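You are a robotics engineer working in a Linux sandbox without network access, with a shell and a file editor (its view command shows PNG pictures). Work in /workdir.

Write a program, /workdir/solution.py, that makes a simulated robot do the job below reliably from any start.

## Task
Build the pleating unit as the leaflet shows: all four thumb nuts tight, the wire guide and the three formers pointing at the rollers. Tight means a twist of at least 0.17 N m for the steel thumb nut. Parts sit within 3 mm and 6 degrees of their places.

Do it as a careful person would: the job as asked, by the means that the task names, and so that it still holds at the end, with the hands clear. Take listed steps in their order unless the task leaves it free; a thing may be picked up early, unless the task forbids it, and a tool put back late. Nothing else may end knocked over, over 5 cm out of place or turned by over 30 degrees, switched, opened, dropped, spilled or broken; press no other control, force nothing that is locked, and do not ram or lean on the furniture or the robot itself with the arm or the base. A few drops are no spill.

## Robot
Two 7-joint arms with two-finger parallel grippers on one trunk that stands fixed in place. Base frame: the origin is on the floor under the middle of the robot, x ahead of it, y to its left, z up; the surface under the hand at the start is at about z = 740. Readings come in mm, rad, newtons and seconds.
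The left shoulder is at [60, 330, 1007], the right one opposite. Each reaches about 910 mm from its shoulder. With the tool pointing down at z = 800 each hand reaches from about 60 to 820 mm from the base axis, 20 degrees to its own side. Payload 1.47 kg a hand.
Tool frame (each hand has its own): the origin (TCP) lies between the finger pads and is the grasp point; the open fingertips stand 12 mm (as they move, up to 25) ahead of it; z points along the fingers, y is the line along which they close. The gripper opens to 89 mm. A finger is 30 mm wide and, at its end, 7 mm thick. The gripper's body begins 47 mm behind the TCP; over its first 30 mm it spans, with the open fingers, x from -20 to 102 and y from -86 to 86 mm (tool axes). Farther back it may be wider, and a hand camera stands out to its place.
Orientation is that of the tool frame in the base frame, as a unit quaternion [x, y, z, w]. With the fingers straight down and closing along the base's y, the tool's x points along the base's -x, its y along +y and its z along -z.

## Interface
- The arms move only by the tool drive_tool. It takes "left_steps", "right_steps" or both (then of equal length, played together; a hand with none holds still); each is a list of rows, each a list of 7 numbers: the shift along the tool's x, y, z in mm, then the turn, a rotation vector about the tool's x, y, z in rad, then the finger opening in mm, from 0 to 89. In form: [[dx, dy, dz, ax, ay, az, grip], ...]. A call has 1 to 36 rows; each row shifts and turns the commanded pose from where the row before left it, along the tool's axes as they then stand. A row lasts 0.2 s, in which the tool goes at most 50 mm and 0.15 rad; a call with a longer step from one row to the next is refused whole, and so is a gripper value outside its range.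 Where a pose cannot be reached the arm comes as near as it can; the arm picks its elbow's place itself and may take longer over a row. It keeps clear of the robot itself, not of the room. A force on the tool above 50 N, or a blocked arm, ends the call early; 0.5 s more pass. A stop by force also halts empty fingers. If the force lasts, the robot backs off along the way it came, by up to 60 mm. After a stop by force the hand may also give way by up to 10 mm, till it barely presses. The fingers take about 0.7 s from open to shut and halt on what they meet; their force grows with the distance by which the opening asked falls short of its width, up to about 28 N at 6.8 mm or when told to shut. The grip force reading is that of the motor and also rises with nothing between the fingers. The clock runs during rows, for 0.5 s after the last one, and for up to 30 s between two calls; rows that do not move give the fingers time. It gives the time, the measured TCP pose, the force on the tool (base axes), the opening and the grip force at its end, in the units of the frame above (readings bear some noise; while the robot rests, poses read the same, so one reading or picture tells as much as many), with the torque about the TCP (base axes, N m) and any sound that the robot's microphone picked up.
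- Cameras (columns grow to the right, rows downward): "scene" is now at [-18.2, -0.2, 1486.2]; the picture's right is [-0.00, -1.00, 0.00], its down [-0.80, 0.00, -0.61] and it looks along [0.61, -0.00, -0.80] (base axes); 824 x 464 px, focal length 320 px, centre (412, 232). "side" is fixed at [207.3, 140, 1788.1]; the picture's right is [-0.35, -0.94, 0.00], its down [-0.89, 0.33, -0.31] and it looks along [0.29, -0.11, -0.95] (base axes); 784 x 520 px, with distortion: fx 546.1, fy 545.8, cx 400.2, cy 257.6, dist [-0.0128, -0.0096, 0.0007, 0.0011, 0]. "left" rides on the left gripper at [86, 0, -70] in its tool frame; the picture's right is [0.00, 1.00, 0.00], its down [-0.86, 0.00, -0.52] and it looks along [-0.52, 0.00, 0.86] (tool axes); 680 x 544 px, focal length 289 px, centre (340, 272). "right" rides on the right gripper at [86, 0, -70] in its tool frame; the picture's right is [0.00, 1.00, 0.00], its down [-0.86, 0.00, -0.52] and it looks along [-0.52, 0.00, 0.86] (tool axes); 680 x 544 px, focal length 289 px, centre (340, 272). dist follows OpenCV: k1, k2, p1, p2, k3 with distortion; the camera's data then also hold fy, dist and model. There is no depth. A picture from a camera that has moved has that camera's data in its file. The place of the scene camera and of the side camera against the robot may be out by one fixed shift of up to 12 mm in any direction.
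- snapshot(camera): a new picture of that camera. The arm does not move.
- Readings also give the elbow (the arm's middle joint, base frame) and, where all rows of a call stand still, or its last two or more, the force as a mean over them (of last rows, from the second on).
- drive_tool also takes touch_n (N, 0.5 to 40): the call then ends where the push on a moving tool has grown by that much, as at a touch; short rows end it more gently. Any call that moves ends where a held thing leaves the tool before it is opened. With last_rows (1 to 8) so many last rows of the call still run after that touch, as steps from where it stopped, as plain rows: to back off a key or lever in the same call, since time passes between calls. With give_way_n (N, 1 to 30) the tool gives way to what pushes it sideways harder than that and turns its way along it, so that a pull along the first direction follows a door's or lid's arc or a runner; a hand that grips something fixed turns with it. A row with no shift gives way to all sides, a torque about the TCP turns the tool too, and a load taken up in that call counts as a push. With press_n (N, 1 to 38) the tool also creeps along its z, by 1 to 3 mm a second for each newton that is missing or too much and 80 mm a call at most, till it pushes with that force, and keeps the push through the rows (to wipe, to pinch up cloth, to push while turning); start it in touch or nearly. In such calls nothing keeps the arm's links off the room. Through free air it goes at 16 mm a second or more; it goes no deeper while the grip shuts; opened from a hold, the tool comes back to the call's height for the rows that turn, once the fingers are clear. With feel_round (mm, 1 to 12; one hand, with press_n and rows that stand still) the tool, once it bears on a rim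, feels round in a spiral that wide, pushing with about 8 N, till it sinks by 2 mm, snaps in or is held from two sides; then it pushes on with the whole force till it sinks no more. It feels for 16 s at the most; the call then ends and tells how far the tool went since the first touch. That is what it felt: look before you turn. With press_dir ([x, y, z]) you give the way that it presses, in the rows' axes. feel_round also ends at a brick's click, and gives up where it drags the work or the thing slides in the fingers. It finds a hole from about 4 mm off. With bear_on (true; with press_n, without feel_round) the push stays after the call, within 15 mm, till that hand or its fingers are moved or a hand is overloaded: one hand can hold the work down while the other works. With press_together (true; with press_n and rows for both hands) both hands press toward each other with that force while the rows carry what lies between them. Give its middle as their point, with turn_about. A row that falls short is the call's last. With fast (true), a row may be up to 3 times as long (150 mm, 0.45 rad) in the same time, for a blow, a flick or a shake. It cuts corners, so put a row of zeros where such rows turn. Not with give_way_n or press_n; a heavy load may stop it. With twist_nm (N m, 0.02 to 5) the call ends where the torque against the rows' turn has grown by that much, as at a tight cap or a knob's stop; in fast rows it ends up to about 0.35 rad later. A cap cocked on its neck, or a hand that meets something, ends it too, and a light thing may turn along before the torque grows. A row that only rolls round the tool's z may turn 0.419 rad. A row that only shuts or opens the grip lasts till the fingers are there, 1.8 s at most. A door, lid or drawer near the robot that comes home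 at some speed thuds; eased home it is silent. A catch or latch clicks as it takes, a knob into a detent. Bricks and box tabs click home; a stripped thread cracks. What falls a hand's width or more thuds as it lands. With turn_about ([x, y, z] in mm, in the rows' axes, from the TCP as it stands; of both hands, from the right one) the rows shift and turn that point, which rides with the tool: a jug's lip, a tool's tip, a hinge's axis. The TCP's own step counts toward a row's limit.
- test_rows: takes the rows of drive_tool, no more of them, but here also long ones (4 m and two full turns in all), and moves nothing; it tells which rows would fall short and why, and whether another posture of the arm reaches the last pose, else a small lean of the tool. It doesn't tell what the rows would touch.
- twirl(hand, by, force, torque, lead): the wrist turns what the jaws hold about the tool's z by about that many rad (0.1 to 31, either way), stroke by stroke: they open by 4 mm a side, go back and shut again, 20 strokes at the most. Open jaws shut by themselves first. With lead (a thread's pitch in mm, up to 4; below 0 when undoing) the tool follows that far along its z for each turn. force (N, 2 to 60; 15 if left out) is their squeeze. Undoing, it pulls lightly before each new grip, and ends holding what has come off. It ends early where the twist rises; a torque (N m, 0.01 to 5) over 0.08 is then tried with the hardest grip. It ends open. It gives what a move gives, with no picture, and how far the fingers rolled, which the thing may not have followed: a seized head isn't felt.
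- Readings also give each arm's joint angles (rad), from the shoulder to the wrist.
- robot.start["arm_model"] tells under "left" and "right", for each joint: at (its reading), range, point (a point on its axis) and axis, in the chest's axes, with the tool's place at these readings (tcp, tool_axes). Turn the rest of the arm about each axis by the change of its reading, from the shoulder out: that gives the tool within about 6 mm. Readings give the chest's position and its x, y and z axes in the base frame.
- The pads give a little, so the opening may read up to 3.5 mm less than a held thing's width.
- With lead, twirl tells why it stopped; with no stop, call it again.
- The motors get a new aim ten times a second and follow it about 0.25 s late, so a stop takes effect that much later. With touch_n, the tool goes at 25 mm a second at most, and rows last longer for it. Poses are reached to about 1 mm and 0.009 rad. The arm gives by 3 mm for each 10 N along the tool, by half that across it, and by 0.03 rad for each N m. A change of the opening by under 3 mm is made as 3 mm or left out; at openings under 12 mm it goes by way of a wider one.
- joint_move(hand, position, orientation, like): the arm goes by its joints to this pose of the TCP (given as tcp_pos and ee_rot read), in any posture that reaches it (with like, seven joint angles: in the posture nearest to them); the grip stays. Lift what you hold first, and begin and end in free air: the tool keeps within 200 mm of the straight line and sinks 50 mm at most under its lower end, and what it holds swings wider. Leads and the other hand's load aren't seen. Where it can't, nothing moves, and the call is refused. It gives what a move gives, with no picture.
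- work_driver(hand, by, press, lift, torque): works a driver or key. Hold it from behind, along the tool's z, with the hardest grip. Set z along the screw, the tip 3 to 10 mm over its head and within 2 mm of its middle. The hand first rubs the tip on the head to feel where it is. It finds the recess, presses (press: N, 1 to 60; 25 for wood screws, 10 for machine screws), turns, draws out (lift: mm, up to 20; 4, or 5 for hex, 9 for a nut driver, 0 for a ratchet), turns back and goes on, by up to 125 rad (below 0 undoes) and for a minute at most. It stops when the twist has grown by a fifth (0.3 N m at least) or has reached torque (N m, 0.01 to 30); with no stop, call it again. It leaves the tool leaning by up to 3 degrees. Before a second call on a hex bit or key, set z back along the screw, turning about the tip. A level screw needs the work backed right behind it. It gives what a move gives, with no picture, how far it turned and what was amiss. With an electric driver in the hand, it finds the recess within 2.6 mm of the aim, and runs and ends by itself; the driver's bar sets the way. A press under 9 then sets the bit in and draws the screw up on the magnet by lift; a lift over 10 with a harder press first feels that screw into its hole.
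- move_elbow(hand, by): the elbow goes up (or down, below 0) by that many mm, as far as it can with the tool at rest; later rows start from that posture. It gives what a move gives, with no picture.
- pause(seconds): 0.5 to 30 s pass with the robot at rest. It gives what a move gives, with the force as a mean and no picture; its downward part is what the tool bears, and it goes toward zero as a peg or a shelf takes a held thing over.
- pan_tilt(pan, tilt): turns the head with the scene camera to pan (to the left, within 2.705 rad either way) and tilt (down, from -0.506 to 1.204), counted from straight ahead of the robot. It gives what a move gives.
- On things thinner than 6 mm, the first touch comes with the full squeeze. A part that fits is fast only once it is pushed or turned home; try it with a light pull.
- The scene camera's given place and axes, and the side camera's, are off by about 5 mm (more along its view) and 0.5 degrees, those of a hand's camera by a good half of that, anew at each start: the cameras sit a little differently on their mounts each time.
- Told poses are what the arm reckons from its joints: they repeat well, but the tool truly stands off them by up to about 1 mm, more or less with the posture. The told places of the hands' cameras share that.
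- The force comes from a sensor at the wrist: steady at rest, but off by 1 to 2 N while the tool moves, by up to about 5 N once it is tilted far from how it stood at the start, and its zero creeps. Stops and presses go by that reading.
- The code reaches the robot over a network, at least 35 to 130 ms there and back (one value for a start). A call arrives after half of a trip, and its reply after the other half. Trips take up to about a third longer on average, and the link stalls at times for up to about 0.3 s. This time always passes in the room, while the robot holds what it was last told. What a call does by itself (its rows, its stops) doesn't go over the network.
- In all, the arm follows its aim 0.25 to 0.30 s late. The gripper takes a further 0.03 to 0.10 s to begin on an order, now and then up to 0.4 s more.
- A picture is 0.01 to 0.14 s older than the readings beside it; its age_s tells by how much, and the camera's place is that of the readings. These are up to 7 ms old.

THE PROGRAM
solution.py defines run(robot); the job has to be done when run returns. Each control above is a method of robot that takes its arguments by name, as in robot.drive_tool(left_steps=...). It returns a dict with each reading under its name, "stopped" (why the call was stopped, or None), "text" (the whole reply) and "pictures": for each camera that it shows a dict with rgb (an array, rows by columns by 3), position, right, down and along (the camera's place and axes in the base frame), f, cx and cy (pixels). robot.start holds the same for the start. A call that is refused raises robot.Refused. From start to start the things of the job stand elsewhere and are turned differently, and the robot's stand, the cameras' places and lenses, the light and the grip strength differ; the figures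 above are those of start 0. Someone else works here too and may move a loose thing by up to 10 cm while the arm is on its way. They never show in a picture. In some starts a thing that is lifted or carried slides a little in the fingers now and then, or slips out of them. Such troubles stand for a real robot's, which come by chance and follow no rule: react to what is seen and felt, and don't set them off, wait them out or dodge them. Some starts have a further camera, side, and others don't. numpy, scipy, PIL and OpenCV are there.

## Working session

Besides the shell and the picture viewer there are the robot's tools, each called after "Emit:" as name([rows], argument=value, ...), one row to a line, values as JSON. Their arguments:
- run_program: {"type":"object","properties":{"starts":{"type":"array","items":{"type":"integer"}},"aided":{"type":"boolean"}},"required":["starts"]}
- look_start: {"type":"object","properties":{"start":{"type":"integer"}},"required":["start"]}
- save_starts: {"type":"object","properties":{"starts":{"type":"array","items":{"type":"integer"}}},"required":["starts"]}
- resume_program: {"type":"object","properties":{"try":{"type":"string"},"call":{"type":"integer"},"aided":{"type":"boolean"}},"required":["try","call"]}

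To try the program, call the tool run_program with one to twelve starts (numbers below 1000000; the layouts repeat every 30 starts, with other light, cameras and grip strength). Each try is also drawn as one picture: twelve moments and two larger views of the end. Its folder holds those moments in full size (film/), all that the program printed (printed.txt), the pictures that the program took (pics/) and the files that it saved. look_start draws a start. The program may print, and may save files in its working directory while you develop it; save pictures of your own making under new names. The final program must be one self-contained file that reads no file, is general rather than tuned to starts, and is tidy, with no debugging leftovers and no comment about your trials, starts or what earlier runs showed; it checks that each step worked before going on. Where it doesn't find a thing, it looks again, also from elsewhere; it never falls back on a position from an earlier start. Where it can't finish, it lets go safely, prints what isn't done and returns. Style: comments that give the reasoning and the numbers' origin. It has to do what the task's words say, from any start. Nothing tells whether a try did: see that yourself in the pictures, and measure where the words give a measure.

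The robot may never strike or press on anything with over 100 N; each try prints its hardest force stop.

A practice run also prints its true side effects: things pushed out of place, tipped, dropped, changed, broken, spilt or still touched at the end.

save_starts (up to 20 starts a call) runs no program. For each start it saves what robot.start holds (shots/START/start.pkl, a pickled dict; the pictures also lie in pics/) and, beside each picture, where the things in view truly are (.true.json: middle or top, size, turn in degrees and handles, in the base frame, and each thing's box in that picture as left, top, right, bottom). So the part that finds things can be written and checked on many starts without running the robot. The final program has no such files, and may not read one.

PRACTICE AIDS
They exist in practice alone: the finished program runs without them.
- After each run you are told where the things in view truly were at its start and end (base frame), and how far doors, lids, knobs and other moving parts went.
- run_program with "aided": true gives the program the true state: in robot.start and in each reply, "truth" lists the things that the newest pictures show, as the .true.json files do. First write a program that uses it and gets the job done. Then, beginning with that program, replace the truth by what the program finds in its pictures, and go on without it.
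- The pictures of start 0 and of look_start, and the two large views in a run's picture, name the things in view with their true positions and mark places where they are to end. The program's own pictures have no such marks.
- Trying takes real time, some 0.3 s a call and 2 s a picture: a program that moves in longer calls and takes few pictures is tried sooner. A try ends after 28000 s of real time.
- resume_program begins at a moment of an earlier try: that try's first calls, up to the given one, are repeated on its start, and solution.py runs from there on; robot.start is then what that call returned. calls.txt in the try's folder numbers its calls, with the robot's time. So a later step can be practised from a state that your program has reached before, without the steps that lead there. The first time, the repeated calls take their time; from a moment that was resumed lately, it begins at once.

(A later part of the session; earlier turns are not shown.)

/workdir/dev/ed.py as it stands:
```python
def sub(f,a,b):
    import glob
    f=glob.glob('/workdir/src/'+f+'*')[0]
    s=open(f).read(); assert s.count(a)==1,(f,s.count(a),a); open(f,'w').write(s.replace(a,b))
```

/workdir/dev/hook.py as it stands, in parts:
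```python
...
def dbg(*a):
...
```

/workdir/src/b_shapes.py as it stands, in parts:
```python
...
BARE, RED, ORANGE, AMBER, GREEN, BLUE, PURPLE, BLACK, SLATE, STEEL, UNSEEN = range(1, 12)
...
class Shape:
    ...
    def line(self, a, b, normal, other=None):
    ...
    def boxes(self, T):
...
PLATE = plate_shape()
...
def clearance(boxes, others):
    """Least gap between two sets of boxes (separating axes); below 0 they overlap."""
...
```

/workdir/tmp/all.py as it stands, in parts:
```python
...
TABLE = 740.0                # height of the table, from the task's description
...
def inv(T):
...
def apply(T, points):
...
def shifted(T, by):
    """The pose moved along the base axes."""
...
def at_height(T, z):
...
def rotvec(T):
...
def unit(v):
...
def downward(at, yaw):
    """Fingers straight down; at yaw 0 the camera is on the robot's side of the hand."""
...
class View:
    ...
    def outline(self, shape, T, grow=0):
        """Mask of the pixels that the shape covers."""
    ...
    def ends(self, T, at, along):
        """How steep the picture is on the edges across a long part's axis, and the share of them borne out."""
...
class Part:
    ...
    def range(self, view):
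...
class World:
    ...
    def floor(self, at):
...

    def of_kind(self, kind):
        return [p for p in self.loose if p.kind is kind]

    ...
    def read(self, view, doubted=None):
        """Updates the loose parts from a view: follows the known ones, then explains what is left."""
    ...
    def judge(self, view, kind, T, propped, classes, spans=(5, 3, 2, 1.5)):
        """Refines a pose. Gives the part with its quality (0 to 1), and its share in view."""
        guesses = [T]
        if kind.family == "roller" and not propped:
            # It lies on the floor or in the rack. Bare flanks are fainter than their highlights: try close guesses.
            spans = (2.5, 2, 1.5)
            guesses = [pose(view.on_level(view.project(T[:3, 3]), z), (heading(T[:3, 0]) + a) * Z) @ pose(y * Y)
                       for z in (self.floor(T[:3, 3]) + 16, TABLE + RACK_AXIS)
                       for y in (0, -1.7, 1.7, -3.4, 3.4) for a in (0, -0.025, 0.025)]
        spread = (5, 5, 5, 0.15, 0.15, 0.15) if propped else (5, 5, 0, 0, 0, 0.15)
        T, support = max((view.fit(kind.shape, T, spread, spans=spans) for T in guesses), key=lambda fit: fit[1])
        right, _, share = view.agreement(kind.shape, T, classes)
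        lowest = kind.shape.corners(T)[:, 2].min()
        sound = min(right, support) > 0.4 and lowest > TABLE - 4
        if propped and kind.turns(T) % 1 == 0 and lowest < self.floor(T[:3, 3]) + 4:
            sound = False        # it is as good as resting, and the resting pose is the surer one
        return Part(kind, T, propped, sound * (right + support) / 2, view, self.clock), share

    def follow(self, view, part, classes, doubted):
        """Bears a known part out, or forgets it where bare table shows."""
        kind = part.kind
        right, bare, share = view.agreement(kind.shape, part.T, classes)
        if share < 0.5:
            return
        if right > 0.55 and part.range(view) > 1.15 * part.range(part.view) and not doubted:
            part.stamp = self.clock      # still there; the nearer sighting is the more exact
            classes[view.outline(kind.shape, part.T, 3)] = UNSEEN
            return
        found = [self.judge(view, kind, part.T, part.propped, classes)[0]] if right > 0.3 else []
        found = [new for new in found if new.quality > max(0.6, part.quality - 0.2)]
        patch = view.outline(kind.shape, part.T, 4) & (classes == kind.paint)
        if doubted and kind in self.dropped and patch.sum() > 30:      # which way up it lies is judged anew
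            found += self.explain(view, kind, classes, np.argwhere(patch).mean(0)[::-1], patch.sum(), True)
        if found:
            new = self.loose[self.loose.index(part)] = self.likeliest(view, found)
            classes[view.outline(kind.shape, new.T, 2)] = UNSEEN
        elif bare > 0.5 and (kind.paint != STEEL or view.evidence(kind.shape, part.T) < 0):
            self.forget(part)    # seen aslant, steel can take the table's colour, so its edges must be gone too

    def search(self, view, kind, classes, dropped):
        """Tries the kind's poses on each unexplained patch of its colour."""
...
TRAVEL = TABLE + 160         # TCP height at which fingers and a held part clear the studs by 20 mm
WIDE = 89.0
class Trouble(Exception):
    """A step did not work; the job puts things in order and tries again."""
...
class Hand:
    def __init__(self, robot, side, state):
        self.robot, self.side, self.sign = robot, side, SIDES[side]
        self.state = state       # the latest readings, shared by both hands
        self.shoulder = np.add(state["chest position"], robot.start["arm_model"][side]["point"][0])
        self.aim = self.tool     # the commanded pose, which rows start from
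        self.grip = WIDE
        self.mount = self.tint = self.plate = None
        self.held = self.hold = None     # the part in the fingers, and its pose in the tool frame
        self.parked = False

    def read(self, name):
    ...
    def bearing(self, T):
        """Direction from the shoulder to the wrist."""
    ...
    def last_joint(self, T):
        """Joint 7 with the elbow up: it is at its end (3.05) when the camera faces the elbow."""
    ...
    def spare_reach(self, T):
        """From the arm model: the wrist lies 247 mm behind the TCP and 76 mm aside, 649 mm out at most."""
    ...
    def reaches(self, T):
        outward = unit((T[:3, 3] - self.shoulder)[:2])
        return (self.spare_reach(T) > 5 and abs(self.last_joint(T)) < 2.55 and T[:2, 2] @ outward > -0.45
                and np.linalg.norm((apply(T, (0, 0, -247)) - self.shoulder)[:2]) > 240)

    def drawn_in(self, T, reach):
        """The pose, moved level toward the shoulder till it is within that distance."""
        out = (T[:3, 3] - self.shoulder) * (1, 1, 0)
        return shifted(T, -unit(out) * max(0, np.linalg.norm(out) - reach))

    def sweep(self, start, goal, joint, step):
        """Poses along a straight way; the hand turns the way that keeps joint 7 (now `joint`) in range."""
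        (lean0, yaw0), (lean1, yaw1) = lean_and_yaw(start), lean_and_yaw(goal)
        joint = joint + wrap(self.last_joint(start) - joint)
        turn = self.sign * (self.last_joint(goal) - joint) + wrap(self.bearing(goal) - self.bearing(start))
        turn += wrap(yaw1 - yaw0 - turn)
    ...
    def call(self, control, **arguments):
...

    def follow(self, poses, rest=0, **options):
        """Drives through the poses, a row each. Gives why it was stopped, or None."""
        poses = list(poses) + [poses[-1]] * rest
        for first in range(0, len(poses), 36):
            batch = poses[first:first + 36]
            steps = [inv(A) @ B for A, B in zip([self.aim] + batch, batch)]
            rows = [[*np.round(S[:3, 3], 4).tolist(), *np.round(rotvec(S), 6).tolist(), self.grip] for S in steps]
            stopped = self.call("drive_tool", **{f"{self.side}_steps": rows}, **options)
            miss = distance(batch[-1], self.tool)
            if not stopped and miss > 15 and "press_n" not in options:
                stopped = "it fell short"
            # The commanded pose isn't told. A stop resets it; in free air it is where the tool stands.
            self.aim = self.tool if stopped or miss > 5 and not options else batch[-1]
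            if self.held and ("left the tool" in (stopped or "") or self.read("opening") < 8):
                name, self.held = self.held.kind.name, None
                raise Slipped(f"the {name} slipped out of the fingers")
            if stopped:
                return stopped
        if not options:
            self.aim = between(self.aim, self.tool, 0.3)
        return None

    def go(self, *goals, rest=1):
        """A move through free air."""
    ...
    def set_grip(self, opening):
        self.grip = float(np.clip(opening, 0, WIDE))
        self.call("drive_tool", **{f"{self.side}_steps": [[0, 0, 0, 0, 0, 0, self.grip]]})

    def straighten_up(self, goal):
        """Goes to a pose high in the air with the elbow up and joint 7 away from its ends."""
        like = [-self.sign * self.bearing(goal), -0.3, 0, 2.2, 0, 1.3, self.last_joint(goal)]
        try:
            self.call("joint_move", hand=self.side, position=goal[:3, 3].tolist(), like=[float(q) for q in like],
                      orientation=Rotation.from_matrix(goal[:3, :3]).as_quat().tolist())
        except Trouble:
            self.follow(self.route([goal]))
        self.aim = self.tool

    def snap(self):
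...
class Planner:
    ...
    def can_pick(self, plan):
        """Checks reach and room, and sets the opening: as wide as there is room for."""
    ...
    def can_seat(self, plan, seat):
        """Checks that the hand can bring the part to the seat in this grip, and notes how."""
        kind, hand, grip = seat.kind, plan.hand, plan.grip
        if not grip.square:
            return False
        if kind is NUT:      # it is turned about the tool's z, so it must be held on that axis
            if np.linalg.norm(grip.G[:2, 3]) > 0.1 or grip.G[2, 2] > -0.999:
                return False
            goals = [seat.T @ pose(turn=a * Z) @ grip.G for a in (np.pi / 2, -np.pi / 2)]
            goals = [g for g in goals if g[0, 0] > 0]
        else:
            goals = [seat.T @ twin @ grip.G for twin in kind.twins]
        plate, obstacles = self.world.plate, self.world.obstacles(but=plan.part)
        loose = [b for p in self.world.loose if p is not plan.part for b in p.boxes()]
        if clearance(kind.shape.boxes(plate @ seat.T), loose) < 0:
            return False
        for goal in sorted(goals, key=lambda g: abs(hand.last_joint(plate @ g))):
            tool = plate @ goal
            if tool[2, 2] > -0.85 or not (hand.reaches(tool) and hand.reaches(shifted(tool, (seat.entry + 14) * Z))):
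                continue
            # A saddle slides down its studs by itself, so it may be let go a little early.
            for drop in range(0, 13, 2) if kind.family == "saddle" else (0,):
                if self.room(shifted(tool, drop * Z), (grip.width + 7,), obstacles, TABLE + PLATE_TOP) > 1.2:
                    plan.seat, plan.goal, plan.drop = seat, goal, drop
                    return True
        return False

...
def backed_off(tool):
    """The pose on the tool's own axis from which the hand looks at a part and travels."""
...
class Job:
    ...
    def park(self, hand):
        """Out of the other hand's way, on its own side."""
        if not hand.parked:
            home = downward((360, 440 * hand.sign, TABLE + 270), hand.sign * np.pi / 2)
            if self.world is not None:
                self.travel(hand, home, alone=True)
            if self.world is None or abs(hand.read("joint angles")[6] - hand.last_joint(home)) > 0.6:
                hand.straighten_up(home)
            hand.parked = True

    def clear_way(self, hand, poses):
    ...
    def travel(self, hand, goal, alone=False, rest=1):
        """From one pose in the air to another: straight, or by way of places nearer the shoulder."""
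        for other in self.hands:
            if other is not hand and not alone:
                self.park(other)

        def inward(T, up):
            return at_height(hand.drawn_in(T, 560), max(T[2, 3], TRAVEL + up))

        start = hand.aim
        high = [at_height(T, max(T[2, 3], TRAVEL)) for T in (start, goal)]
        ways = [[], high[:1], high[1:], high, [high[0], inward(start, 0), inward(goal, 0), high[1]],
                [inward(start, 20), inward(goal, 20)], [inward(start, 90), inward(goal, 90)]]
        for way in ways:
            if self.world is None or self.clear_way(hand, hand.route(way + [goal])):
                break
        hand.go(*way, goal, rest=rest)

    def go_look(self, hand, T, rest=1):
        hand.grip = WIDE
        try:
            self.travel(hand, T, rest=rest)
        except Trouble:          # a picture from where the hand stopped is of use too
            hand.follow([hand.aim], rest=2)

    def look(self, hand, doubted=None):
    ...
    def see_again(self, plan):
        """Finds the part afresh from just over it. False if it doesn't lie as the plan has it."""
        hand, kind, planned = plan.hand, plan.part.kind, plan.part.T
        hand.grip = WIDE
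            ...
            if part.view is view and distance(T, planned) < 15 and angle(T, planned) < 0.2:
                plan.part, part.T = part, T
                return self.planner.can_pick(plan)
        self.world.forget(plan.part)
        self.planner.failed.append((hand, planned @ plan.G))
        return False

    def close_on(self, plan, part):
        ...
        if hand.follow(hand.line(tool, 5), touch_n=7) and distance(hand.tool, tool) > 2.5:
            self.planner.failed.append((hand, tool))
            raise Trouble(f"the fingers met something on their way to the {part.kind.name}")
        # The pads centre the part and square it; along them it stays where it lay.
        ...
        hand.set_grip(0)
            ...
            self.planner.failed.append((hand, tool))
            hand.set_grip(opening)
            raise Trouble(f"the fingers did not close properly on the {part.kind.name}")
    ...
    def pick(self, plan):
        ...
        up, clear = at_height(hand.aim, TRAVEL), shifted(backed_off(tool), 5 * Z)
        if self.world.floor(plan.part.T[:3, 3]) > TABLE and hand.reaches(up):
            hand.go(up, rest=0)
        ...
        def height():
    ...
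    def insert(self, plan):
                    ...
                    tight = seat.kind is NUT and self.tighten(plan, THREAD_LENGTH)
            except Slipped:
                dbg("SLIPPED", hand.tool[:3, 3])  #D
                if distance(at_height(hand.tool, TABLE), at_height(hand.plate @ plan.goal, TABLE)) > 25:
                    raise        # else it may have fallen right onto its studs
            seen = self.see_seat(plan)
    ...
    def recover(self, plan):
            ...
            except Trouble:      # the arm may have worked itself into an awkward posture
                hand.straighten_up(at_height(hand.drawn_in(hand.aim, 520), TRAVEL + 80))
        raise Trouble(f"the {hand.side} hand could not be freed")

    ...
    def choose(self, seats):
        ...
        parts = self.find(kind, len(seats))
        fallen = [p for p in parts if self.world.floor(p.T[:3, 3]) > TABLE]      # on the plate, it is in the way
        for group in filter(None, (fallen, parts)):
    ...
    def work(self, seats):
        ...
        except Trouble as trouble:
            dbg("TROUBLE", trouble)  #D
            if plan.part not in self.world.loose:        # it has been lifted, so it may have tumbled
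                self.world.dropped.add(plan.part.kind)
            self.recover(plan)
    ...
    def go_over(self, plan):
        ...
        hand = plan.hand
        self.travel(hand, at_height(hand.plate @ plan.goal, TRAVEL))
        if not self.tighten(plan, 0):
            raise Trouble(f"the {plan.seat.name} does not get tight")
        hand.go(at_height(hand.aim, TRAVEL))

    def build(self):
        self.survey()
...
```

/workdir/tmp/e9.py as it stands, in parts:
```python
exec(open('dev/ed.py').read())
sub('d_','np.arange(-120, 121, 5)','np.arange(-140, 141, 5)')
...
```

```bash
cd /workdir && sed -n 255,290p src/d_world.py; sed -n 1,40p src/f_plan.py; cat dev/hook.py; cat tmp/k18.py tmp/rp.py
```

```text
        return [T for score, T in slid if score > 0.25]

    def explain(self, view, kind, classes, pixel, area, dropped):
        """The poses that explain a patch. Only a dropped part can lie otherwise than upright."""
        def judged(poses, propped, spans):
            parts = [self.judge(view, kind, T, propped, classes, spans) for T in poses]
            return [part for part, share in parts if share > 0.6 and part.quality > 0.62 + 0.1 * part.propped]

        floor = self.floor(view.on_level(pixel, TABLE + 20)) + 5 * (kind.family == "roller")
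        rests = kind.rests if kind in self.dropped else kind.rests[:1]
        poses = [T for rest in rests for T in self.guesses(view, kind, classes, pixel, area, rest, floor)]
        found = judged(poses, False, (7, 4, 3, 2, 1.5))
        if dropped and not any(part.quality > 0.85 for part in found):
            poses += [T for rest in rests for T in self.guesses(view, kind, classes, pixel, area, rest, floor + 35)[:1]]
            poses = sorted(poses, key=lambda T: -view.agreement(kind.shape, T, classes)[0])[:8]
            leans = [0 * X] + [s * axis for s in (-0.3, 0.3) for axis in (X, Y, Z)]
            found += judged([T @ pose(turn=lean) for T in poses for lean in leans], True, (12, 8, 5, 3, 2, 1.5))
        return found

    def likeliest(self, view, found):
        """A free pose can always fit a little better than a resting one, so it needs something to lean on."""
        def handicap(part):
            if not part.propped:
                return 0.0
            return 0.05 if clearance(part.boxes(), self.obstacles(but=part.kind)) < 4 else 0.15

        best = max(p.quality - handicap(p) for p in found)
        close = [p for p in found if p.quality - handicap(p) > best - 0.05]
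        return max(close, key=lambda p: view.evidence(p.kind.shape, p.T) * (1 - 3 * handicap(p)))


# ---------------------------------------------------------------- choosing grips

FLOOR_GAP = 2.3              # under the fingers: the arm is off by 1 mm, and so may the part's height be


@dataclass(eq=False)
class Seat:
    """A part's place in the unit, in the plate's frame."""
    kind: Kind
    T: np.ndarray
    entry: float             # how far over its seat the part's underside meets the stud or peg
    name: str


def build_order():
    """The leaflet's steps. Within a step the order is free."""
    ends = {"left": STUD_Y, "right": -STUD_Y}
    crosswise = np.pi / 2 * Z
    base = PLATE_TOP + 0.5       # the face lies that much over the bevelled edge that pictures show

    def saddles(kind, foot, height):
        return [Seat(kind, pose((NIP_X, y, base + foot + height / 2), crosswise),
                     STUD_TOP - base - foot, f"{side} {kind.name}") for side, y in ends.items()]

    def roller(kind, axis):
        # The journals (10 mm thick) have to pass between the studs from their tops on.
        return [Seat(kind, pose((NIP_X, 0, base + axis), crosswise), STUD_TOP - base - axis + 5, kind.name)]

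    nuts = [Seat(NUT, pose((x, y, base + 77)), STUD_TOP - base - 70, f"{row} {side} thumb nut")
            for row, x in zip(("near", "far"), STUD_X) for side, y in ends.items()]
    formers = [[Seat(kind, pose((PEG_X, y, base), -crosswise), PEG_TOP - base, kind.name)]
               for kind, y in ((PURPLE_FORMER, -66), (GREEN_FORMER, -22), (YELLOW_FORMER, 22), (WIRE_GUIDE, 66))]
    return [saddles(GOLD_SADDLE, 0, 22), roller(BARE_ROLLER, 22), saddles(BLACK_SADDLE, 22, 32),
            roller(RED_ROLLER, 54), saddles(BLUE_SADDLE, 54, 16), nuts, *formers]


@dataclass
class Grip:
    G: np.ndarray            # the tool's pose in the part's frame
    width: float

# ======== development only
import pickle, traceback, time as _time
np.set_printoptions(suppress=True, precision=2, linewidth=220)
STOP_AFTER_SURVEY = False
_LOG = None
_REC = None
def dbg(*a):
    a = [round(float(x), 2) if isinstance(x, (float, np.floating)) else x for x in a]
    print(f"[{_REC.n} t={_REC.t:.0f}]" if _REC else "", *a, file=_LOG, flush=True)
def dbg_world(job):
    dbg("plate", job.world.plate[:2, 3], "leaflet", job.world.leaflet[:2, 3], "rack", None if job.world.rack is None else job.world.rack[:2, 3], "n", len(job.world.loose))
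def dbg_view(job, hand, view): pass
def dbg_fit(view, items):
    if _REC is None or _REC.replay: return
    im = np.clip(cv2.resize(view.rgb, None, fx=2, fy=2, interpolation=cv2.INTER_CUBIC) * 1.2, 0, 255).astype(np.uint8)
    for shape, T in items:
        at, _ = view.edge_points(shape, T)
        for u in (view.project(apply(T, at)) + .5) * 2 - .5: cv2.circle(im, tuple(np.round(u).astype(int).tolist()), 1, (255, 0, 255), -1)
    cv2.imwrite(f"fit{_REC.n:03d}.jpg", im[:, :, ::-1])
def dbg_plan(p):
    t = p.part.T @ p.G
    dbg("PLAN", p.part.kind.name, p.part.T[:3, 3].round(), "turns", p.part.kind.turns(p.part.T), "q", p.part.quality, p.hand.side, "w", p.grip.width, "open", p.opening, "lean", np.degrees(np.arccos(min(1, -t[2, 2]))), "G", p.grip.G[:3, 3], "cost", p.cost, "->", p.seat.name if p.seat else p.goal[:3, 3].round(), "drop", p.drop)
DEV_OFFSET = np.zeros(3)
SKIP_TWIRL = False
DEV_DROP = 0.0
_RNG = None
def dev_drop(job, plan):
    global _RNG
    if _RNG is None: _RNG = np.random.default_rng(int(job.world.loose[0].T[0, 3] // 5))
    if _RNG.random() >= DEV_DROP or not plan.seat or plan.part.kind.family == "roller": return
    hand = plan.hand
    goal = at_height(hand.plate @ plan.goal, TRAVEL + 5); share = _RNG.uniform(0.1, 1.0)
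    route = hand.route([between(hand.aim, goal, share)])
    if not job.clear_way(hand, route): return
    for h in job.hands:
        if h is not hand: job.park(h)
    hand.follow(route[:-2] or route); hand.held = None; hand.grip = 50.0
    hand.follow(route[-2:], rest=3)
    dbg("DEVDROP", hand.tool[:3, 3], [(t["centre"], t["yaw"], t["tilt"]) for t in hand.state.get("truth") or [] if plan.part.kind.name.split()[0] in t["name"]])
    raise Slipped("dev drop")
def dbg_hold(hand, kind, T):
    key = kind.name.split()
    c = [t for t in hand.state.get("truth") or [] if key[0] in t["name"] and key[-1] in t["name"]]
    if not c: return ()
    at = T[:3, 3] if kind.family != "former" else apply(T, (0, 19, kind.shape.corners(np.eye(4))[:, 2].max() / 2))
    t = min(c, key=lambda t: np.linalg.norm(t["centre"] - at))
    return "| est-true", at - t["centre"], "yaw", t["yaw"], "tilt", t["tilt"]
class Recorder:
    replay = False
    def __init__(s, r):
        s.r = r; s.start = r.start; s.Refused = r.Refused; s.n = 0; s.t = 0; s.f = open("rec.pkl", "wb")
        pickle.dump({k: v for k, v in r.start.items() if k != "pictures"}, s.f)
    def __getattr__(s, name):
        def call(**k):
            s.n += 1
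            try: out = getattr(s.r, name)(**k)
            except s.Refused as e:
                dbg("REFUSED", name, str(e)[:300]); pickle.dump((name, k, str(e)), s.f); raise
            s.t = out.get("time", s.t)
            rec = dict(out); rec["pictures"] = {c: {**p, "rgb": None} for c, p in out.get("pictures", {}).items()}
            pickle.dump((name, k, rec), s.f); s.f.flush()
            if out.get("stopped") and "as much as was asked" not in out["stopped"]: dbg("STOP", name, out["stopped"][:260])
            return out
        return call
_run = run
def run(robot):
    global _LOG, _REC
    _LOG = open("log.txt", "w"); _REC = Recorder(robot); t0 = _time.process_time()
    try: _run(_REC)
    except Exception:
        dbg(traceback.format_exc()); print("EXC", traceback.format_exc()[-300:])
    dbg("cpu", _time.process_time() - t0)
exec(open('tmp/rp.py').read())
job,V,rec=calib('014_start14'); W=world_at(job,V)
def pr(): print([(p.T[:3,3].round(),round(np.degrees(heading(p.T[:3,0]))),round(p.quality,2)) for p in W.of_kind(BARE_ROLLER)])
pr(); ims=[]
for n in [n for n in sorted(V) if 28<n<62]:
    l=[x for x in open('runs/014_start14/log.txt') if x.startswith(f'[{n} ')]
    if any('hold' in x or 'seat ' in x for x in l): continue
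    v=V[n](); 
    if n>57: W.dropped.add(GOLD_SADDLE)
    W.read(v); print(n,end=' '); pr(); ims=[draw(v,[(p.kind.shape,p.T) for p in W.loose]),PAL[v.paint]]
show(ims,2)
exec(open('dev/lib.py').read())
import io
def rp(run,stop,drop=0.4,skip=True,quiet=True):
    global DEV_DROP,SKIP_TWIRL,_LOG,_RNG
    DEV_DROP=drop; SKIP_TWIRL=skip; _RNG=None; _LOG=io.StringIO() if quiet else sys.stdout
    job,R=replay(run,stop); _LOG=sys.stdout
    return job,R
def lst(job,R):
    tr=truth_at(R.rec,R.n)
    for p in job.world.loose:
        c=[t for t in R.truth.values() if NAMES[t['name']] is p.kind]; at=apply(p.T,(0,19,15)) if p.kind.family=='former' else p.T[:3,3]
        d=min([np.linalg.norm(t['centre']-at) for t in c]+[999])
        if d>6 or p.propped or p.kind.turns(p.T): print(p.kind.name,p.T[:3,3],'turns',p.kind.turns(p.T),'propped',p.propped,'q',round(p.quality,2),'d',round(d),'stamp',p.stamp,job.world.clock)
    print(len(job.world.loose),'loose')
```

```bash
cd /workdir && sed -n 95,241p src/b_shapes.py; cat tmp/k17.py; cat tmp/js.py; cat tmp/k19.py
```

```text
def saddle_shape(height, paint, notches):
    """Long side along y, origin in the middle; notches: +1 on top, -1 underneath."""
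    shape = Shape(step=2.0).prism(rectangle(-8, 8, -36, 36), -height / 2, height / 2, paint)
    for side in (-1, 1):
        for y in (-26, 26):
            shape.hole(circle(4.5, 0, y, 20), side * height / 2, side * Z)
    for side in notches:
        z = side * height / 2
        at = shape.edges[:, 0]
        shape.edges = shape.edges[(abs(at[:, 1]) > 5.5) | (abs(at[:, 2] - z) > 0.1)]
        a = np.linspace(0, np.pi, 9)
        for s in (-1, 1):
            shape.line((-8, s * 5.3, z), (8, s * 5.3, z), side * Z)
            arc = np.column_stack([np.full(9, s * 8), 5.3 * np.cos(a), z - side * 5.3 * np.sin(a)])
            shape.trace(arc, s * X, closed=False)
    return shape


def nut_shape():
    """A knurled head on a narrower collar."""
    shape = Shape().prism(circle(12), -3, 7, STEEL).prism(circle(8.5), -7, -3, STEEL)
    for side in (-1, 1):
        shape.hole(circle(4.15, sides=20), side * 7, side * Z)
    return shape


def roller_shape(paint):
    """Axis along x: journals, shoulders and the body."""
    shape, along_x = Shape(step=4.0, long=True), pose(turn=np.pi / 2 * Y)
    shape.prism(circle(16), -84.2, 84.2, paint, along_x)
    for radius, a, b in ((8, 84.2, 103), (5, 103, 124)):
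        shape.prism(circle(radius), a, b, STEEL, along_x, rims=(False, True))
        shape.prism(circle(radius), -b, -a, STEEL, along_x, rims=(True, False))
    return shape


def former_shape(height, paint, tube=False):
    """A block on a square socket, origin under its middle; blade or tube on top, toward +y."""
    shape = Shape(step=2.0).prism(rectangle(-11.8, 11.8, -11.8, 11.8), 0, height, paint)   # 24 less a bevel
    shape.hole(rectangle(-5.3, 5.3, -5.3, 5.3), 0, -Z)
    if tube:
        return shape.prism(circle(3, sides=16), -10, 49.5, STEEL, pose((0, 0, height + 2.9), -np.pi / 2 * X))
    blade = np.array([[-11, -10], [11, -10], [11, 20], [2, 50], [-11, 50]], float)
    return shape.prism(blade, height, height + 1.2, STEEL, rims=(False, True))


def resting(shape, up):
    """The pose on a floor at z = 0 in which the shape's own direction `up` points upward."""
    up = unit(np.asarray(up, float))
    axis = unit(np.cross(up, Z)) if abs(up[2]) < 0.999 else Y
    T = pose(turn=axis * np.arccos(up[2]))
    return shifted(T, -shape.corners(T)[:, 2].min() * Z)


@dataclass(eq=False)
class Kind:
    name: str
    family: str
    count: int
    shape: Shape
    ups: list                # own directions that can point up at rest, each with the regrips that right it
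    twins: list = field(default_factory=lambda: [np.eye(4)])   # turns that leave it looking the same

    def __post_init__(self):
        self.paint = self.shape.solids[0].paint
        self.rests = [resting(self.shape, up) for up, _ in self.ups]
        self.all_ups = [(twin[:3, :3] @ unit(up), turns) for up, turns in self.ups for twin in self.twins]

    def turns(self, T):
        """How many regrips a part at this pose is from upright; a half more if it leans on something."""
        up, turns = max(self.all_ups, key=lambda u: T[2, :3] @ u[0])
        if self.family == "roller":
            up, turns = unit(T[2, :3] * (0, 1, 1)), 0
        elif self.family == "nut" and abs(T[2, 2]) < 0.7:
            up, turns = unit(T[2, :3] * (1, 1, 0)), 1
        return turns + 0.5 * (T[2, :3] @ up < 0.995)


def former(name, height, paint, tube=False):
    on_its_nose = np.array([0, -height, 38])
    ups = [(Z, 0), (Y, 1), (on_its_nose, 1), (X, 2), (-X, 2), (-Z, 2)]
    return Kind(name, "former", 1, former_shape(height, paint, tube), ups)


HALF_TURNS = [np.eye(4)] + [pose(turn=np.pi * axis) for axis in (Z, X, Y)]
SADDLE_UPS = [(Z, 0), (X, 1), (Y, 1), (-Z, 2)]
GOLD_SADDLE = Kind("gold saddle", "saddle", 2, saddle_shape(22, AMBER, (1,)), SADDLE_UPS, HALF_TURNS[:2])
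BLACK_SADDLE = Kind("black saddle", "saddle", 2, saddle_shape(32, BLACK, (1, -1)), SADDLE_UPS[:3], HALF_TURNS)
BLUE_SADDLE = Kind("blue saddle", "saddle", 2, saddle_shape(16, BLUE, (-1,)), SADDLE_UPS, HALF_TURNS[:2])
BARE_ROLLER = Kind("bare roller", "roller", 1, roller_shape(STEEL), [(Z, 0)], HALF_TURNS[:2])
RED_ROLLER = Kind("red roller", "roller", 1, roller_shape(RED), [(Z, 0)], HALF_TURNS[:2])
NUT = Kind("thumb nut", "nut", 4, nut_shape(), [(Z, 0), (X, 1), (-Z, 2)])
PURPLE_FORMER = former("purple former", 28, PURPLE)
GREEN_FORMER = former("green former", 31, GREEN)
YELLOW_FORMER = former("yellow former", 34, AMBER)
WIRE_GUIDE = former("orange wire guide", 34.8, ORANGE, tube=True)
# Steel parts come last: they are looked for in what the coloured ones leave unexplained.
KINDS = [RED_ROLLER, GOLD_SADDLE, BLUE_SADDLE, WIRE_GUIDE, YELLOW_FORMER, GREEN_FORMER,
         PURPLE_FORMER, BLACK_SADDLE, BARE_ROLLER, NUT]
PLATE = plate_shape()

CAMERA_AT = np.array([86.0, 0, -70])     # in the tool frame, from the task's description


def tip_reach(opening):
    """How far the fingertips stand ahead of the TCP; found by touching the table."""
    return float(np.interp(opening, [0, 16, 24, 32, 50, 72, 89], [24.3, 25.1, 25.1, 24.7, 22.8, 18, 12.3]))


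def box(low, high):
    low, high = np.minimum(low, high), np.maximum(low, high)
    return pose((low + high) / 2), (high - low) / 2


def finger_boxes(opening):
    """Each finger in the tool frame: thin tip, thicker pad, and the linkage behind it."""
    tip, y = tip_reach(opening), opening / 2
    return [b for s in (-1, 1) for b in (
        box((-15, s * y, tip - 14), (15, s * (y + 7), tip)),
        box((-16, s * y, tip - 52), (16, s * (y + 15), tip - 14)),
        box((-16, s * 8, -47), (16, s * (0.68 * y + 56), tip - 48)))]


# The rest of the hand: the body's first 30 mm and the camera as the task gives them, then
# the wider motor housing and wrist as they look in the scene camera.
BODY_BOXES = [box((-20, -60, -77), (20, 60, -47)), box((20, -20, -110), (103, 20, -47)),
              box((-40, -60, -110), (40, 60, -77)), box((-62, -50, -290), (50, 50, -110))]


def clearance(boxes, others):
    """Least gap between two sets of boxes (separating axes); below 0 they overlap."""
    if not others:
        return np.inf
    (A, a), (B, b) = ([np.array(column) for column in zip(*group)] for group in (boxes, others))
    between = B[None, :, :3, 3] - A[:, None, :3, 3]
    near = np.linalg.norm(between, axis=2) < np.linalg.norm(a, axis=1)[:, None] + np.linalg.norm(b, axis=1) + 30
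    i, j = np.nonzero(near)
    if not len(i):
        return 30.0
    u, v = A[i, :3, :3].transpose(0, 2, 1), B[j, :3, :3].transpose(0, 2, 1)
    axes = unit(np.concatenate([u, v, np.cross(u[:, :, None], v[:, None]).reshape(-1, 9, 3)], 1))
    gap = (abs(axes @ between[i, j][:, :, None]) - abs(axes @ A[i, :3, :3]) @ a[i][:, :, None]
           - abs(axes @ B[j, :3, :3]) @ b[j][:, :, None])[:, :, 0]
    gap[np.linalg.norm(axes, axis=2) < 0.5] = -np.inf     # parallel edges give no axis
    return min(30.0, gap.max(1).min())


exec(open('dev/lib.py').read())
job,V,rec=calib('013_start0'); plates=pickle.load(open('tmp/plates.pkl','rb')); plates[27]=(652,50)
seed=int(sys.argv[1]); prob=float(sys.argv[2]); rng=np.random.default_rng(seed); P=None
for s in eval(sys.argv[3]):
    truth=json.load(open(f'shots/{s}/pics/000_scene.true.json'))['things']
    plate=pose((*plates[s],TABLE)); parts=[Part(*truthT(t)) for t in truth]
    lx=0; lf=pickle.load(open('tmp/leaves.pkl','rb'))[s]; leaf=pose((*(lf[0]-(5,0)),TABLE),lf[1]*Z)@pose(turn=LEAFLET_LEAN*Y)
    W=World(plate,leaf); W.loose=parts
    for p in parts:
        if p.kind.family=='roller' and abs(p.T[2,3]-764)<.1:
            a=p.T[:3,1]*np.sign(p.T[0,1]); W.rack=at_height(shifted(p.T,(1 if p.kind is BARE_ROLLER else -1)*RACK_SLOT*a),TABLE)
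    if P is None: P=Planner(W,job.hands)
    P.world=W; out=[]; t0=time.time(); worst=0
    for seats in build_order():
        kind=seats[0].kind; n=0
        while seats and n<10:
            n+=1; t1=time.time(); ps=W.of_kind(kind)
            plan=P.direct(ps,seats) or P.relay(ps,seats); worst=max(worst,time.time()-t1)
            if plan is None:
                out.append(f"NONE {kind.name} {ps[0].T[:2,3].round()} y{np.degrees(heading(ps[0].T[:3,0])):.0f}{'m' if hasattr(ps[0],'moved') else ''} lf{lx}"); W.forget(ps[0]); W.fitted.append(Part(kind,plate@seats.pop().T)); continue
            part=plan.part
            if not hasattr(part,'moved') and rng.random()<prob:
                for _ in range(50):
                    a=rng.uniform(0,6.3); T=shifted(part.T,rng.uniform(60,100)*np.array([np.cos(a),np.sin(a),0]))
                    if kind.family=='roller': T=at_height(T,756)
                    if clearance(kind.shape.boxes(T),W.obstacles(but=part))>15 and max(np.linalg.norm(T[:2,3]-h.shoulder[:2]) for h in job.hands)>0 and min(np.linalg.norm(T[:2,3]-h.shoulder[:2]) for h in job.hands)<830: part.T=T; break
                part.moved=1; continue
            if plan.seat: W.forget(part); W.fitted.append(Part(kind,plate@plan.seated)); seats.remove(plan.seat)
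            else: part.T=shifted(plan.goal@inv(plan.G),-plan.drop*Z); out.append(kind.name[:2]+('~' if not plan.grip.square else '')+(f'{plan.cost:.0f}'))
        if seats: out.append('LOOP '+kind.name)
    print(s,' '.join(out),f'{time.time()-t0:.0f}s/{worst:.0f}',flush=True)
exec(open('dev/lib.py').read())
start,rec=records(sys.argv[1]); h=sys.argv[2]
for n in range(int(sys.argv[3]),int(sys.argv[4])+1):
    nm,k,r=rec[n-1]
    if nm!='snapshot' and (h+'_steps' in k or k.get('hand')==h): print(n,nm,len(k.get(h+'_steps',[])),np.round(r[h+'_tcp_pos']),Rotation.from_quat(r[h+'_ee_rot']).as_matrix()[:,2],np.array(r[h+'_joint angles']),np.round(r[h+'_elbow']))
exec(open('dev/lib.py').read())
import collections
D=sum([pickle.load(open(f'runs/015_start{s}/probe.pkl','rb')) for s in(1,2)],[])
print(D[0][2].keys())
c=collections.Counter(re.sub(r'[\d.]+','#',r['text'])[:330] for _,_,r in D)
for k,v in c.most_common(9): print(v,repr(k))
job,V,rec=calib('013_start0'); h=job.hands[1]
rows=[]
for T,n,r in D:
    t=r['text']; ok=t.startswith('every')
    bad=[] if ok else list(map(int,re.search(r'row ([\d, ]+) \(',t)[1].split(',')))
    why='' if ok else re.search(r'\(row \d+: (.*?);',t)[1]; sh=0 if ok else float(re.search(r'short by ([\d.]+)',t)[1])
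    w=apply(T,(0,0,-247)); out=unit((T[:3,3]-h.shoulder)[:2])
    rows.append((h.reaches(T) and h.reaches(backed_off(T)),ok,n in bad,why,sh,T,w,bad,n))
R=[r for r in rows if r[0]]; print(len(R),sum(r[1] for r in R),'last bad',sum(r[2] for r in R),'| rejected',len(rows)-len(R),sum(r[1] for r in rows if not r[0]))
print(collections.Counter((r[3][:26],r[2]) for r in R if not r[1]))
for r in R:
    if not r[1] and (r[2] or 'stretch' not in r[3]): T=r[5]; print(T[:2,3].round(),'w',r[6].round(),'camz',T[2,0].round(2),'j7',round(h.last_joint(T),1),r[3][:24],r[4],r[7][0],r[7][-1],r[8])
```

```bash
cd /workdir && python tmp/k19.py | cut -c1-420 | head -70
```

```text
dict_keys(['stopped', 'text', 'every row is in reach', 'truth'])
785 'every row is in reach'
18 'right hand would fall short: row #, # (row #: the arm is stretched; short by # mm and # rad; another posture of the arm reaches the last pose)'
17 'right hand would fall short: row #, #, #, # (row #: the arm is stretched; short by # mm and # rad; another posture of the arm reaches the last pose)'
10 'right hand would fall short: row #, #, #, #, #, # (row #: the arm is stretched; short by # mm and # rad; another posture of the arm reaches the last pose)'
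8 'right hand would fall short: row #, #, #, #, # (row #: the arm is stretched; short by # mm and # rad; another posture of the arm reaches the last pose)'
6 'right hand would fall short: row #, #, #, #, #, #, #, # (row #: joint #, # at its end (# is at the shoulder); short by # mm and # rad; another posture of the arm reaches the last pose)'
4 'right hand would fall short: row #, #, #, #, #, #, #, #, #, # (row #: joint #, # at its end (# is at the shoulder); short by # mm and # rad; another posture of the arm reaches the last pose)'
3 'right hand would fall short: row #, #, #, #, #, #, #, #, # (row #: joint # at its end (# is at the shoulder); short by # mm and # rad; another posture of the arm reaches the last pose)'
3 'right hand would fall short: row #, #, #, #, #, #, #, # (row #: the arm would meet the other arm; short by # mm and # rad; another posture of the arm reaches the last pose)'
671 662 last bad 6 | rejected 229 123
Counter({('the arm would meet the oth', True): 4, ('the arm would meet the oth', False): 2, ('joint 2, 4 at its end (1 i', True): 1, ('joint 2, 4 at its end (1 i', False): 1, ('the arm would meet the rob', True): 1})
[357. 221.] w [158. 302. 894.] camz 0.87 j7 1.8 the arm would meet the o 29.0 12 19 19
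[330. 273.] w [102. 293. 865.] camz 0.92 j7 1.6 the arm would meet the o 10.0 12 18 18
[411. -93.] w [183. -91. 865.] camz 0.92 j7 1.1 joint 2, 4 at its end (1 10.0 8 17 17
[335.  59.] w [171. 218. 865.] camz 0.92 j7 2.1 the arm would meet the o 35.0 14 21 21
[359. 222.] w [131. 232. 865.] camz 0.92 j7 1.5 the arm would meet the o 8.0 12 17 17
[352. 357.] w [166. 225. 865.] camz 0.92 j7 0.8 the arm would meet the o 10.0 23 23 26
[360.  45.] w [137.  -6. 865.] camz 0.92 j7 1.1 joint 2, 4 at its end (1 28.0 15 20 29
[393. 385.] w [214. 243. 865.] camz 0.92 j7 0.6 the arm would meet the r 28.0 25 26 26
[548. 144.] w [414. 256. 945.] camz 0.71 j7 1.7 the arm would meet the o 9.0 16 17 19
```

```bash
cd /workdir && cp -r src tmp/src_ctx5 && cat > tmp/e1.py <<'EOF'
exec(open('dev/ed.py').read())
sub('e_','''        self.aim = self.tool     # the commanded pose, which rows start from
''','''        self.home = downward((360, 440 * self.sign, TABLE + 270), self.sign * np.pi / 2)
        self.aim = self.tool     # the commanded pose, which rows start from
''')
sub('e_','''        outward = unit((T[:3, 3] - self.shoulder)[:2])
        return (self.spare_reach(T) > 5 and abs(self.last_joint(T)) < 2.55 and T[:2, 2] @ outward > -0.45
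                and np.linalg.norm((apply(T, (0, 0, -247)) - self.shoulder)[:2]) > 240)
''','''        """A quick judgement for planning; the bounds are those within which test_rows finds no fault."""
        outward, wrist = unit((T[:3, 3] - self.shoulder)[:2]), apply(T, (0, 0, -247))[:2]
        own_shoulder, other_hand = self.shoulder[:2], self.home[:2, 3] * (1, -1)
        return (self.spare_reach(T) > 5 and abs(self.last_joint(T)) < 2.55 and T[:2, 2] @ outward > -0.45
                and np.linalg.norm(wrist - own_shoulder) > 240 and np.linalg.norm(wrist - other_hand) > 230
                and (wrist[0] > 230 or self.sign * wrist[1] > 200))      # clear of the trunk

    def manages(self, poses):
        """Asks the arm whether it can follow these poses from the posture that it is in."""
        poses = poses[::-1][::len(poses) // 36 + 1][::-1]
        try:
            return self.robot.test_rows(**self.rows(poses))["text"].startswith("every row is in reach")
        except self.robot.Refused:
            return False

    @property
    def wound_up(self):
        """Over many moves the arm can drift out of its elbow-up posture and toward its joints' ends."""
        joints = self.read("joint angles")
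        return max(abs(joints[0]), abs(joints[2])) > 1.8 or abs(joints[6] - self.last_joint(self.tool)) > 0.8
''')
sub('e_','''        return shifted(T, -unit(out) * max(0, np.linalg.norm(out) - reach))
''','''        return shifted(T, -unit(out) * max(0, np.linalg.norm(out) - reach))

    def within_reach(self, T):
        """The nearest pose to look from, if T itself is too far out."""
        poses = [self.drawn_in(T, reach) for reach in range(760, 500, -5)]
        return next((T for T in poses if self.spare_reach(T) > 8), poses[-1])
''')
sub('e_','''    def follow(self, poses, rest=0, **options):''','''    def rows(self, poses):
        steps = [inv(A) @ B for A, B in zip([self.aim] + poses, poses)]
        return {f"{self.side}_steps": [[*np.round(S[:3, 3], 4).tolist(), *np.round(rotvec(S), 6).tolist(), self.grip]
                                       for S in steps]}

    def follow(self, poses, rest=0, **options):''')
sub('e_','''            steps = [inv(A) @ B for A, B in zip([self.aim] + batch, batch)]
            rows = [[*np.round(S[:3, 3], 4).tolist(), *np.round(rotvec(S), 6).tolist(), self.grip] for S in steps]
            stopped = self.call("drive_tool", **{f"{self.side}_steps": rows}, **options)
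''','''            stopped = self.call("drive_tool", **self.rows(batch), **options)
''')
sub('e_','''        self.call("drive_tool", **{f"{self.side}_steps": [[0, 0, 0, 0, 0, 0, self.grip]]})
''','''        self.call("drive_tool", **{f"{self.side}_steps": [[0, 0, 0, 0, 0, 0, self.grip]]})
''')
sub('e_','''    def straighten_up(self, goal):
        """Goes to a pose high in the air with the elbow up and joint 7 away from its ends."""
        like = [-self.sign * self.bearing(goal), -0.3, 0, 2.2, 0, 1.3, self.last_joint(goal)]
        try:
            self.call("joint_move", hand=self.side, position=goal[:3, 3].tolist(), like=[float(q) for q in like],
                      orientation=Rotation.from_matrix(goal[:3, :3]).as_quat().tolist())
        except Trouble:
            self.follow(self.route([goal]))
        self.aim = self.tool
''','''    def unwind(self):
        """Goes home by the joints, into the posture with the elbow up and joint 7 far from its ends."""
        # A move by the joints may sink by 50 mm, so it starts that much over the travelling height.
        up = at_height(self.aim, max(self.aim[2, 3], TRAVEL + 60))
        routes = [self.route([T]) for T in (self.drawn_in(up, 520), self.within_reach(up), up)]
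        if self.aim[2, 3] < TRAVEL + 55:
            self.follow(next(filter(self.manages, routes), routes[-1]))
        like = [-self.sign * self.bearing(self.home), -0.3, 0, 2.2, 0, 1.3, self.last_joint(self.home)]
        try:
            self.call("joint_move", hand=self.side, position=self.home[:3, 3].tolist(), like=[float(q) for q in like],
                      orientation=Rotation.from_matrix(self.home[:3, :3]).as_quat().tolist())
        except Slipped:
            raise
        except Trouble:
            self.follow(self.route([self.home]))
        self.aim = self.tool
''')
sub('e_','''        except Slipped:
            raise
        except Trouble:
            self.follow(self.route([self.home]))''','''        except Trouble:
            self.follow(self.route([self.home]))''')
sub('g_','''            home = downward((360, 440 * hand.sign, TABLE + 270), hand.sign * np.pi / 2)
            if self.world is not None:
                self.travel(hand, home, alone=True)
            if self.world is None or abs(hand.read("joint angles")[6] - hand.last_joint(home)) > 0.6:
                hand.straighten_up(home)
            hand.parked = True
''','''            if self.world is not None:
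                self.travel(hand, hand.home, alone=True)
            if self.world is None or hand.wound_up:
                hand.unwind()
            hand.parked = True
''')
sub('g_','''        start = hand.aim
        high = [at_height(T, max(T[2, 3], TRAVEL)) for T in (start, goal)]
        ways = [[], high[:1], high[1:], high, [high[0], inward(start, 0), inward(goal, 0), high[1]],
                [inward(start, 20), inward(goal, 20)], [inward(start, 90), inward(goal, 90)]]
        for way in ways:
            if self.world is None or self.clear_way(hand, hand.route(way + [goal])):
                break
        hand.go(*way, goal, rest=rest)

    def go_look(self, hand, T, rest=1):
        hand.grip = WIDE
        try:
            self.travel(hand, T, rest=rest)
        except Trouble:          # a picture from where the hand stopped is of use too
            hand.follow([hand.aim], rest=2)
''','''        for unwound in (False, True):
            start = hand.aim
            high = [at_height(T, max(T[2, 3], TRAVEL)) for T in (start, goal)]
            ways = [[], high[:1], high[1:], high, [high[0], inward(start, 0), inward(goal, 0), high[1]],
                    [inward(start, 20), inward(goal, 20)], [inward(start, 90), inward(goal, 90)]]
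            for way in ways:     # the last one is over everything
                route = hand.route(way + [goal])
                if (way is ways[-1] or self.world is None or self.clear_way(hand, route)) and hand.manages(route):
                    return hand.go(*way, goal, rest=rest)
            dbg("UNMANAGED", hand.side, goal[:3, 3], unwound, hand.read("joint angles"))  #D
            if not unwound:
                hand.unwind()
        raise Trouble(f"the {hand.side} hand finds no way")

    def go_look(self, hand, T, rest=1):
        hand.grip = WIDE
        try:
            self.travel(hand, hand.within_reach(T), rest=rest)
        except Trouble:          # a picture from where the hand stopped is of use too
            hand.follow([hand.aim], rest=2)
''')
sub('g_','''        hand.grip = WIDE
        self.travel(hand, backed_off(planned @ plan.G))
''','''        hand.grip = WIDE
        if hand.wound_up:
            dbg("WOUND", hand.side, hand.read("joint angles"), hand.last_joint(hand.tool))  #D
            self.park(hand)
        self.travel(hand, backed_off(planned @ plan.G))
''')
sub('g_','''                plan.part, part.T = part, T
                return self.planner.can_pick(plan)
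''','''                plan.part, part.T = part, T
                if not hand.manages(hand.line(T @ plan.G, 25)):
                    raise Trouble(f"the {hand.side} hand can't get down to the {kind.name}")
                return self.planner.can_pick(plan)
''')
sub('g_','''            self.planner.failed.append((hand, tool))
            raise Trouble(f"the fingers met something''','''            raise Trouble(f"the fingers met something''')
sub('g_','''            self.planner.failed.append((hand, tool))
            hand.set_grip(opening)''','''            hand.set_grip(opening)''')
sub('g_','''            dbg("TROUBLE", trouble)  #D
''','''            dbg("TROUBLE", trouble)  #D
            self.planner.failed.append((plan.hand, plan.part.T @ plan.G))
''')
sub('g_','''        hand.grip = WIDE
        self.travel(hand, at_height(hand.plate @ plan.goal, TRAVEL + 10), rest=3)
''','''        self.go_look(hand, at_height(hand.plate @ plan.goal, TRAVEL + 10), rest=3)
''')
sub('g_','''        self.travel(hand, at_height(hand.plate @ plan.goal, TRAVEL))
        if not self.tighten''','''        self.travel(hand, hand.within_reach(at_height(hand.plate @ plan.goal, TRAVEL)))
        if not self.tighten''')
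sub('g_','''        hand.go(at_height(hand.aim, TRAVEL))

    def build''','''        hand.follow(hand.line(at_height(hand.aim, TRAVEL), 25))

    def build''')
sub('g_','''                hand.straighten_up(at_height(hand.drawn_in(hand.aim, 520), TRAVEL + 80))
''','''                hand.unwind()
''')
# ---- fix 2
sub('d_','''        if right > 0.55 and part.range(view) > 1.15 * part.range(part.view) and not doubted:
            part.stamp = self.clock      # still there; the nearer sighting is the more exact
            classes[view.outline(kind.shape, part.T, 3)] = UNSEEN
            return
        found = [self.judge(view, kind, part.T, part.propped, classes)[0]] if right > 0.3 else []
        found = [new for new in found if new.quality > max(0.6, part.quality - 0.2)]
''','''        there = right > 0.55 and not doubted
        # If it is still there, only a whole view from about as near can better the sighting.
        afresh = right > 0.3 and (not there or share > 0.9 and part.range(view) < 1.15 * part.range(part.view))
        found = [self.judge(view, kind, part.T, part.propped, classes)[0]] if afresh else []
        found = [new for new in found if new.quality > max(0.6, part.quality - (0.1 if there else 0.2))]
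''')
sub('d_','''            classes[view.outline(kind.shape, new.T, 2)] = UNSEEN
        elif bare > 0.5''','''            classes[view.outline(kind.shape, new.T, 2)] = UNSEEN
        elif there:
            part.stamp = self.clock
            classes[view.outline(kind.shape, part.T, 3)] = UNSEEN
        elif bare > 0.5''')
sub('d_','''        sound = min(right, support) > 0.4 and lowest > TABLE - 4
''','''        in_plate = clearance(kind.shape.boxes(T), PLATE.boxes(self.plate)[:1]) < -8
        sound = min(right, support) > 0.4 and lowest > TABLE - 4 and not in_plate
''')
sub('f_','''        loose = [b for p in self.world.loose if p is not plan.part for b in p.boxes()]
        if clearance(kind.shape.boxes(plate @ seat.T), loose) < 0:
''','''        fallen = [p for p in self.world.loose if p is not plan.part and self.world.on_plate(p.T)]
        if clearance(kind.shape.boxes(plate @ seat.T), [b for p in fallen for b in p.boxes()]) < 0:
''')
sub('d_','''    def of_kind(self, kind):''','''    def on_plate(self, T):
        return self.floor(T[:3, 3]) > TABLE

    def of_kind(self, kind):''')
sub('g_','''        if self.world.floor(plan.part.T[:3, 3]) > TABLE and hand.reaches(up):''','''        if self.world.on_plate(plan.part.T) and hand.reaches(up):''')
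sub('g_','''        fallen = [p for p in parts if self.world.floor(p.T[:3, 3]) > TABLE]      # on the plate, it is in the way''','''        fallen = [p for p in parts if self.world.on_plate(p.T)]      # there it is in the way''')
EOF
python tmp/e1.py && sed -n 1,95p src/b_shapes.py
```

```text
# ---------------------------------------------------------------- shapes

BARE, RED, ORANGE, AMBER, GREEN, BLUE, PURPLE, BLACK, SLATE, STEEL, UNSEEN = range(1, 12)


def rectangle(x0, x1, y0, y1):
    return np.array([[x0, y0], [x1, y0], [x1, y1], [x0, y1]], float)


def circle(radius, x=0.0, y=0.0, sides=32):
    a = np.arange(sides) * 2 * np.pi / sides
    return np.column_stack([x + radius * np.cos(a), y + radius * np.sin(a)])


@dataclass
class Solid:
    corners: np.ndarray
    planes: np.ndarray       # rows (n, d); inside is where n . p < d
    box: tuple               # pose and half sizes of a box round it
    paint: int


class Shape:
    """Convex prisms for outline and collisions, and points along the edges a camera can see."""

    def __init__(self, step=3.0, long=False):
        self.step = step
        self.long = long         # only its ends tell where it is along its own x
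        self.solids, self.holes = [], []
        self.edges = np.zeros((0, 4, 3))   # point, direction, normals of the two faces

    def line(self, a, b, normal, other=None):
        a, b = np.asarray(a, float), np.asarray(b, float)
        count = max(1, round(np.linalg.norm(b - a) / self.step))
        rows = np.empty((count, 4, 3))
        rows[:, 0] = a + (np.arange(count)[:, None] + 0.5) / count * (b - a)
        rows[:, 1:] = unit(b - a), normal, normal if other is None else other
        self.edges = np.concatenate([self.edges, rows])

    def trace(self, points, normal, closed=True):
        """A line drawn on a face."""
        for i in range(0 if closed else 1, len(points)):
            self.line(points[i - 1], points[i], normal)

    def hole(self, outline, z, normal):
        ring = np.column_stack([outline, np.full(len(outline), z)])
        self.holes.append((ring, normal))
        self.trace(ring, normal)

    def prism(self, outline, z0, z1, paint, T=np.eye(4), rims=(True, True)):
        """Outline (anticlockwise) drawn out from z0 to z1, then placed by T."""
        n = len(outline)
        rings = [apply(T, np.column_stack([outline, np.full(n, z)])) for z in (z0, z1)]
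        up = T[:3, 2]
        walls = unit(np.cross(rings[0] - np.roll(rings[0], 1, 0), up))
        for i in range(n):
            self.line(rings[0][i], rings[1][i], walls[i], walls[(i + 1) % n])
            for ring, cap, drawn in zip(rings, (-up, up), rims):
                if drawn:
                    self.line(ring[i - 1], ring[i], walls[i], cap)
        normals = np.vstack([walls, -up, up])
        reach = (normals * np.vstack([rings[0], rings[0][0], rings[1][0]])).sum(1)
        low, high = np.r_[outline.min(0), z0], np.r_[outline.max(0), z1]
        self.solids.append(Solid(np.vstack(rings), np.column_stack([normals, reach]),
                                 (T @ pose((low + high) / 2), (high - low) / 2), paint))
        return self

    def boxes(self, T):
        return [(T @ s.box[0], s.box[1]) for s in self.solids]

    def corners(self, T):
        return apply(T, np.vstack([s.corners for s in self.solids]))


PLATE_TOP = 13.3             # over the table; the plate's frame is on the table under its middle
PLATE_HALF = (77.2, 129.65)
STUD_X, STUD_Y, STUD_TOP = (9.5, 61.5), 112.0, 101.0
PEG_X, PEG_TOP = -50.5, 28.0
NIP_X = sum(STUD_X) / 2      # the rollers lie midway between the studs


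def plate_shape():
    shape = Shape(step=5.0)
    w, l = PLATE_HALF
    shape.prism(rectangle(-w, w, -l, l), 2.3, PLATE_TOP, SLATE)
    for x in STUD_X:
        for y in (-STUD_Y, STUD_Y):
            shape.prism(circle(3.9, x, y, 24), PLATE_TOP, STUD_TOP - 0.5, STEEL, rims=(False, False))
    for y in (-66, -22, 22, 66):
        outline = rectangle(PEG_X - 5, PEG_X + 5, y - 5, y + 5)
        shape.prism(outline, PLATE_TOP, PEG_TOP - 1, STEEL, rims=(False, False))
    return shape


def saddle_shape(height, paint, notches):
```

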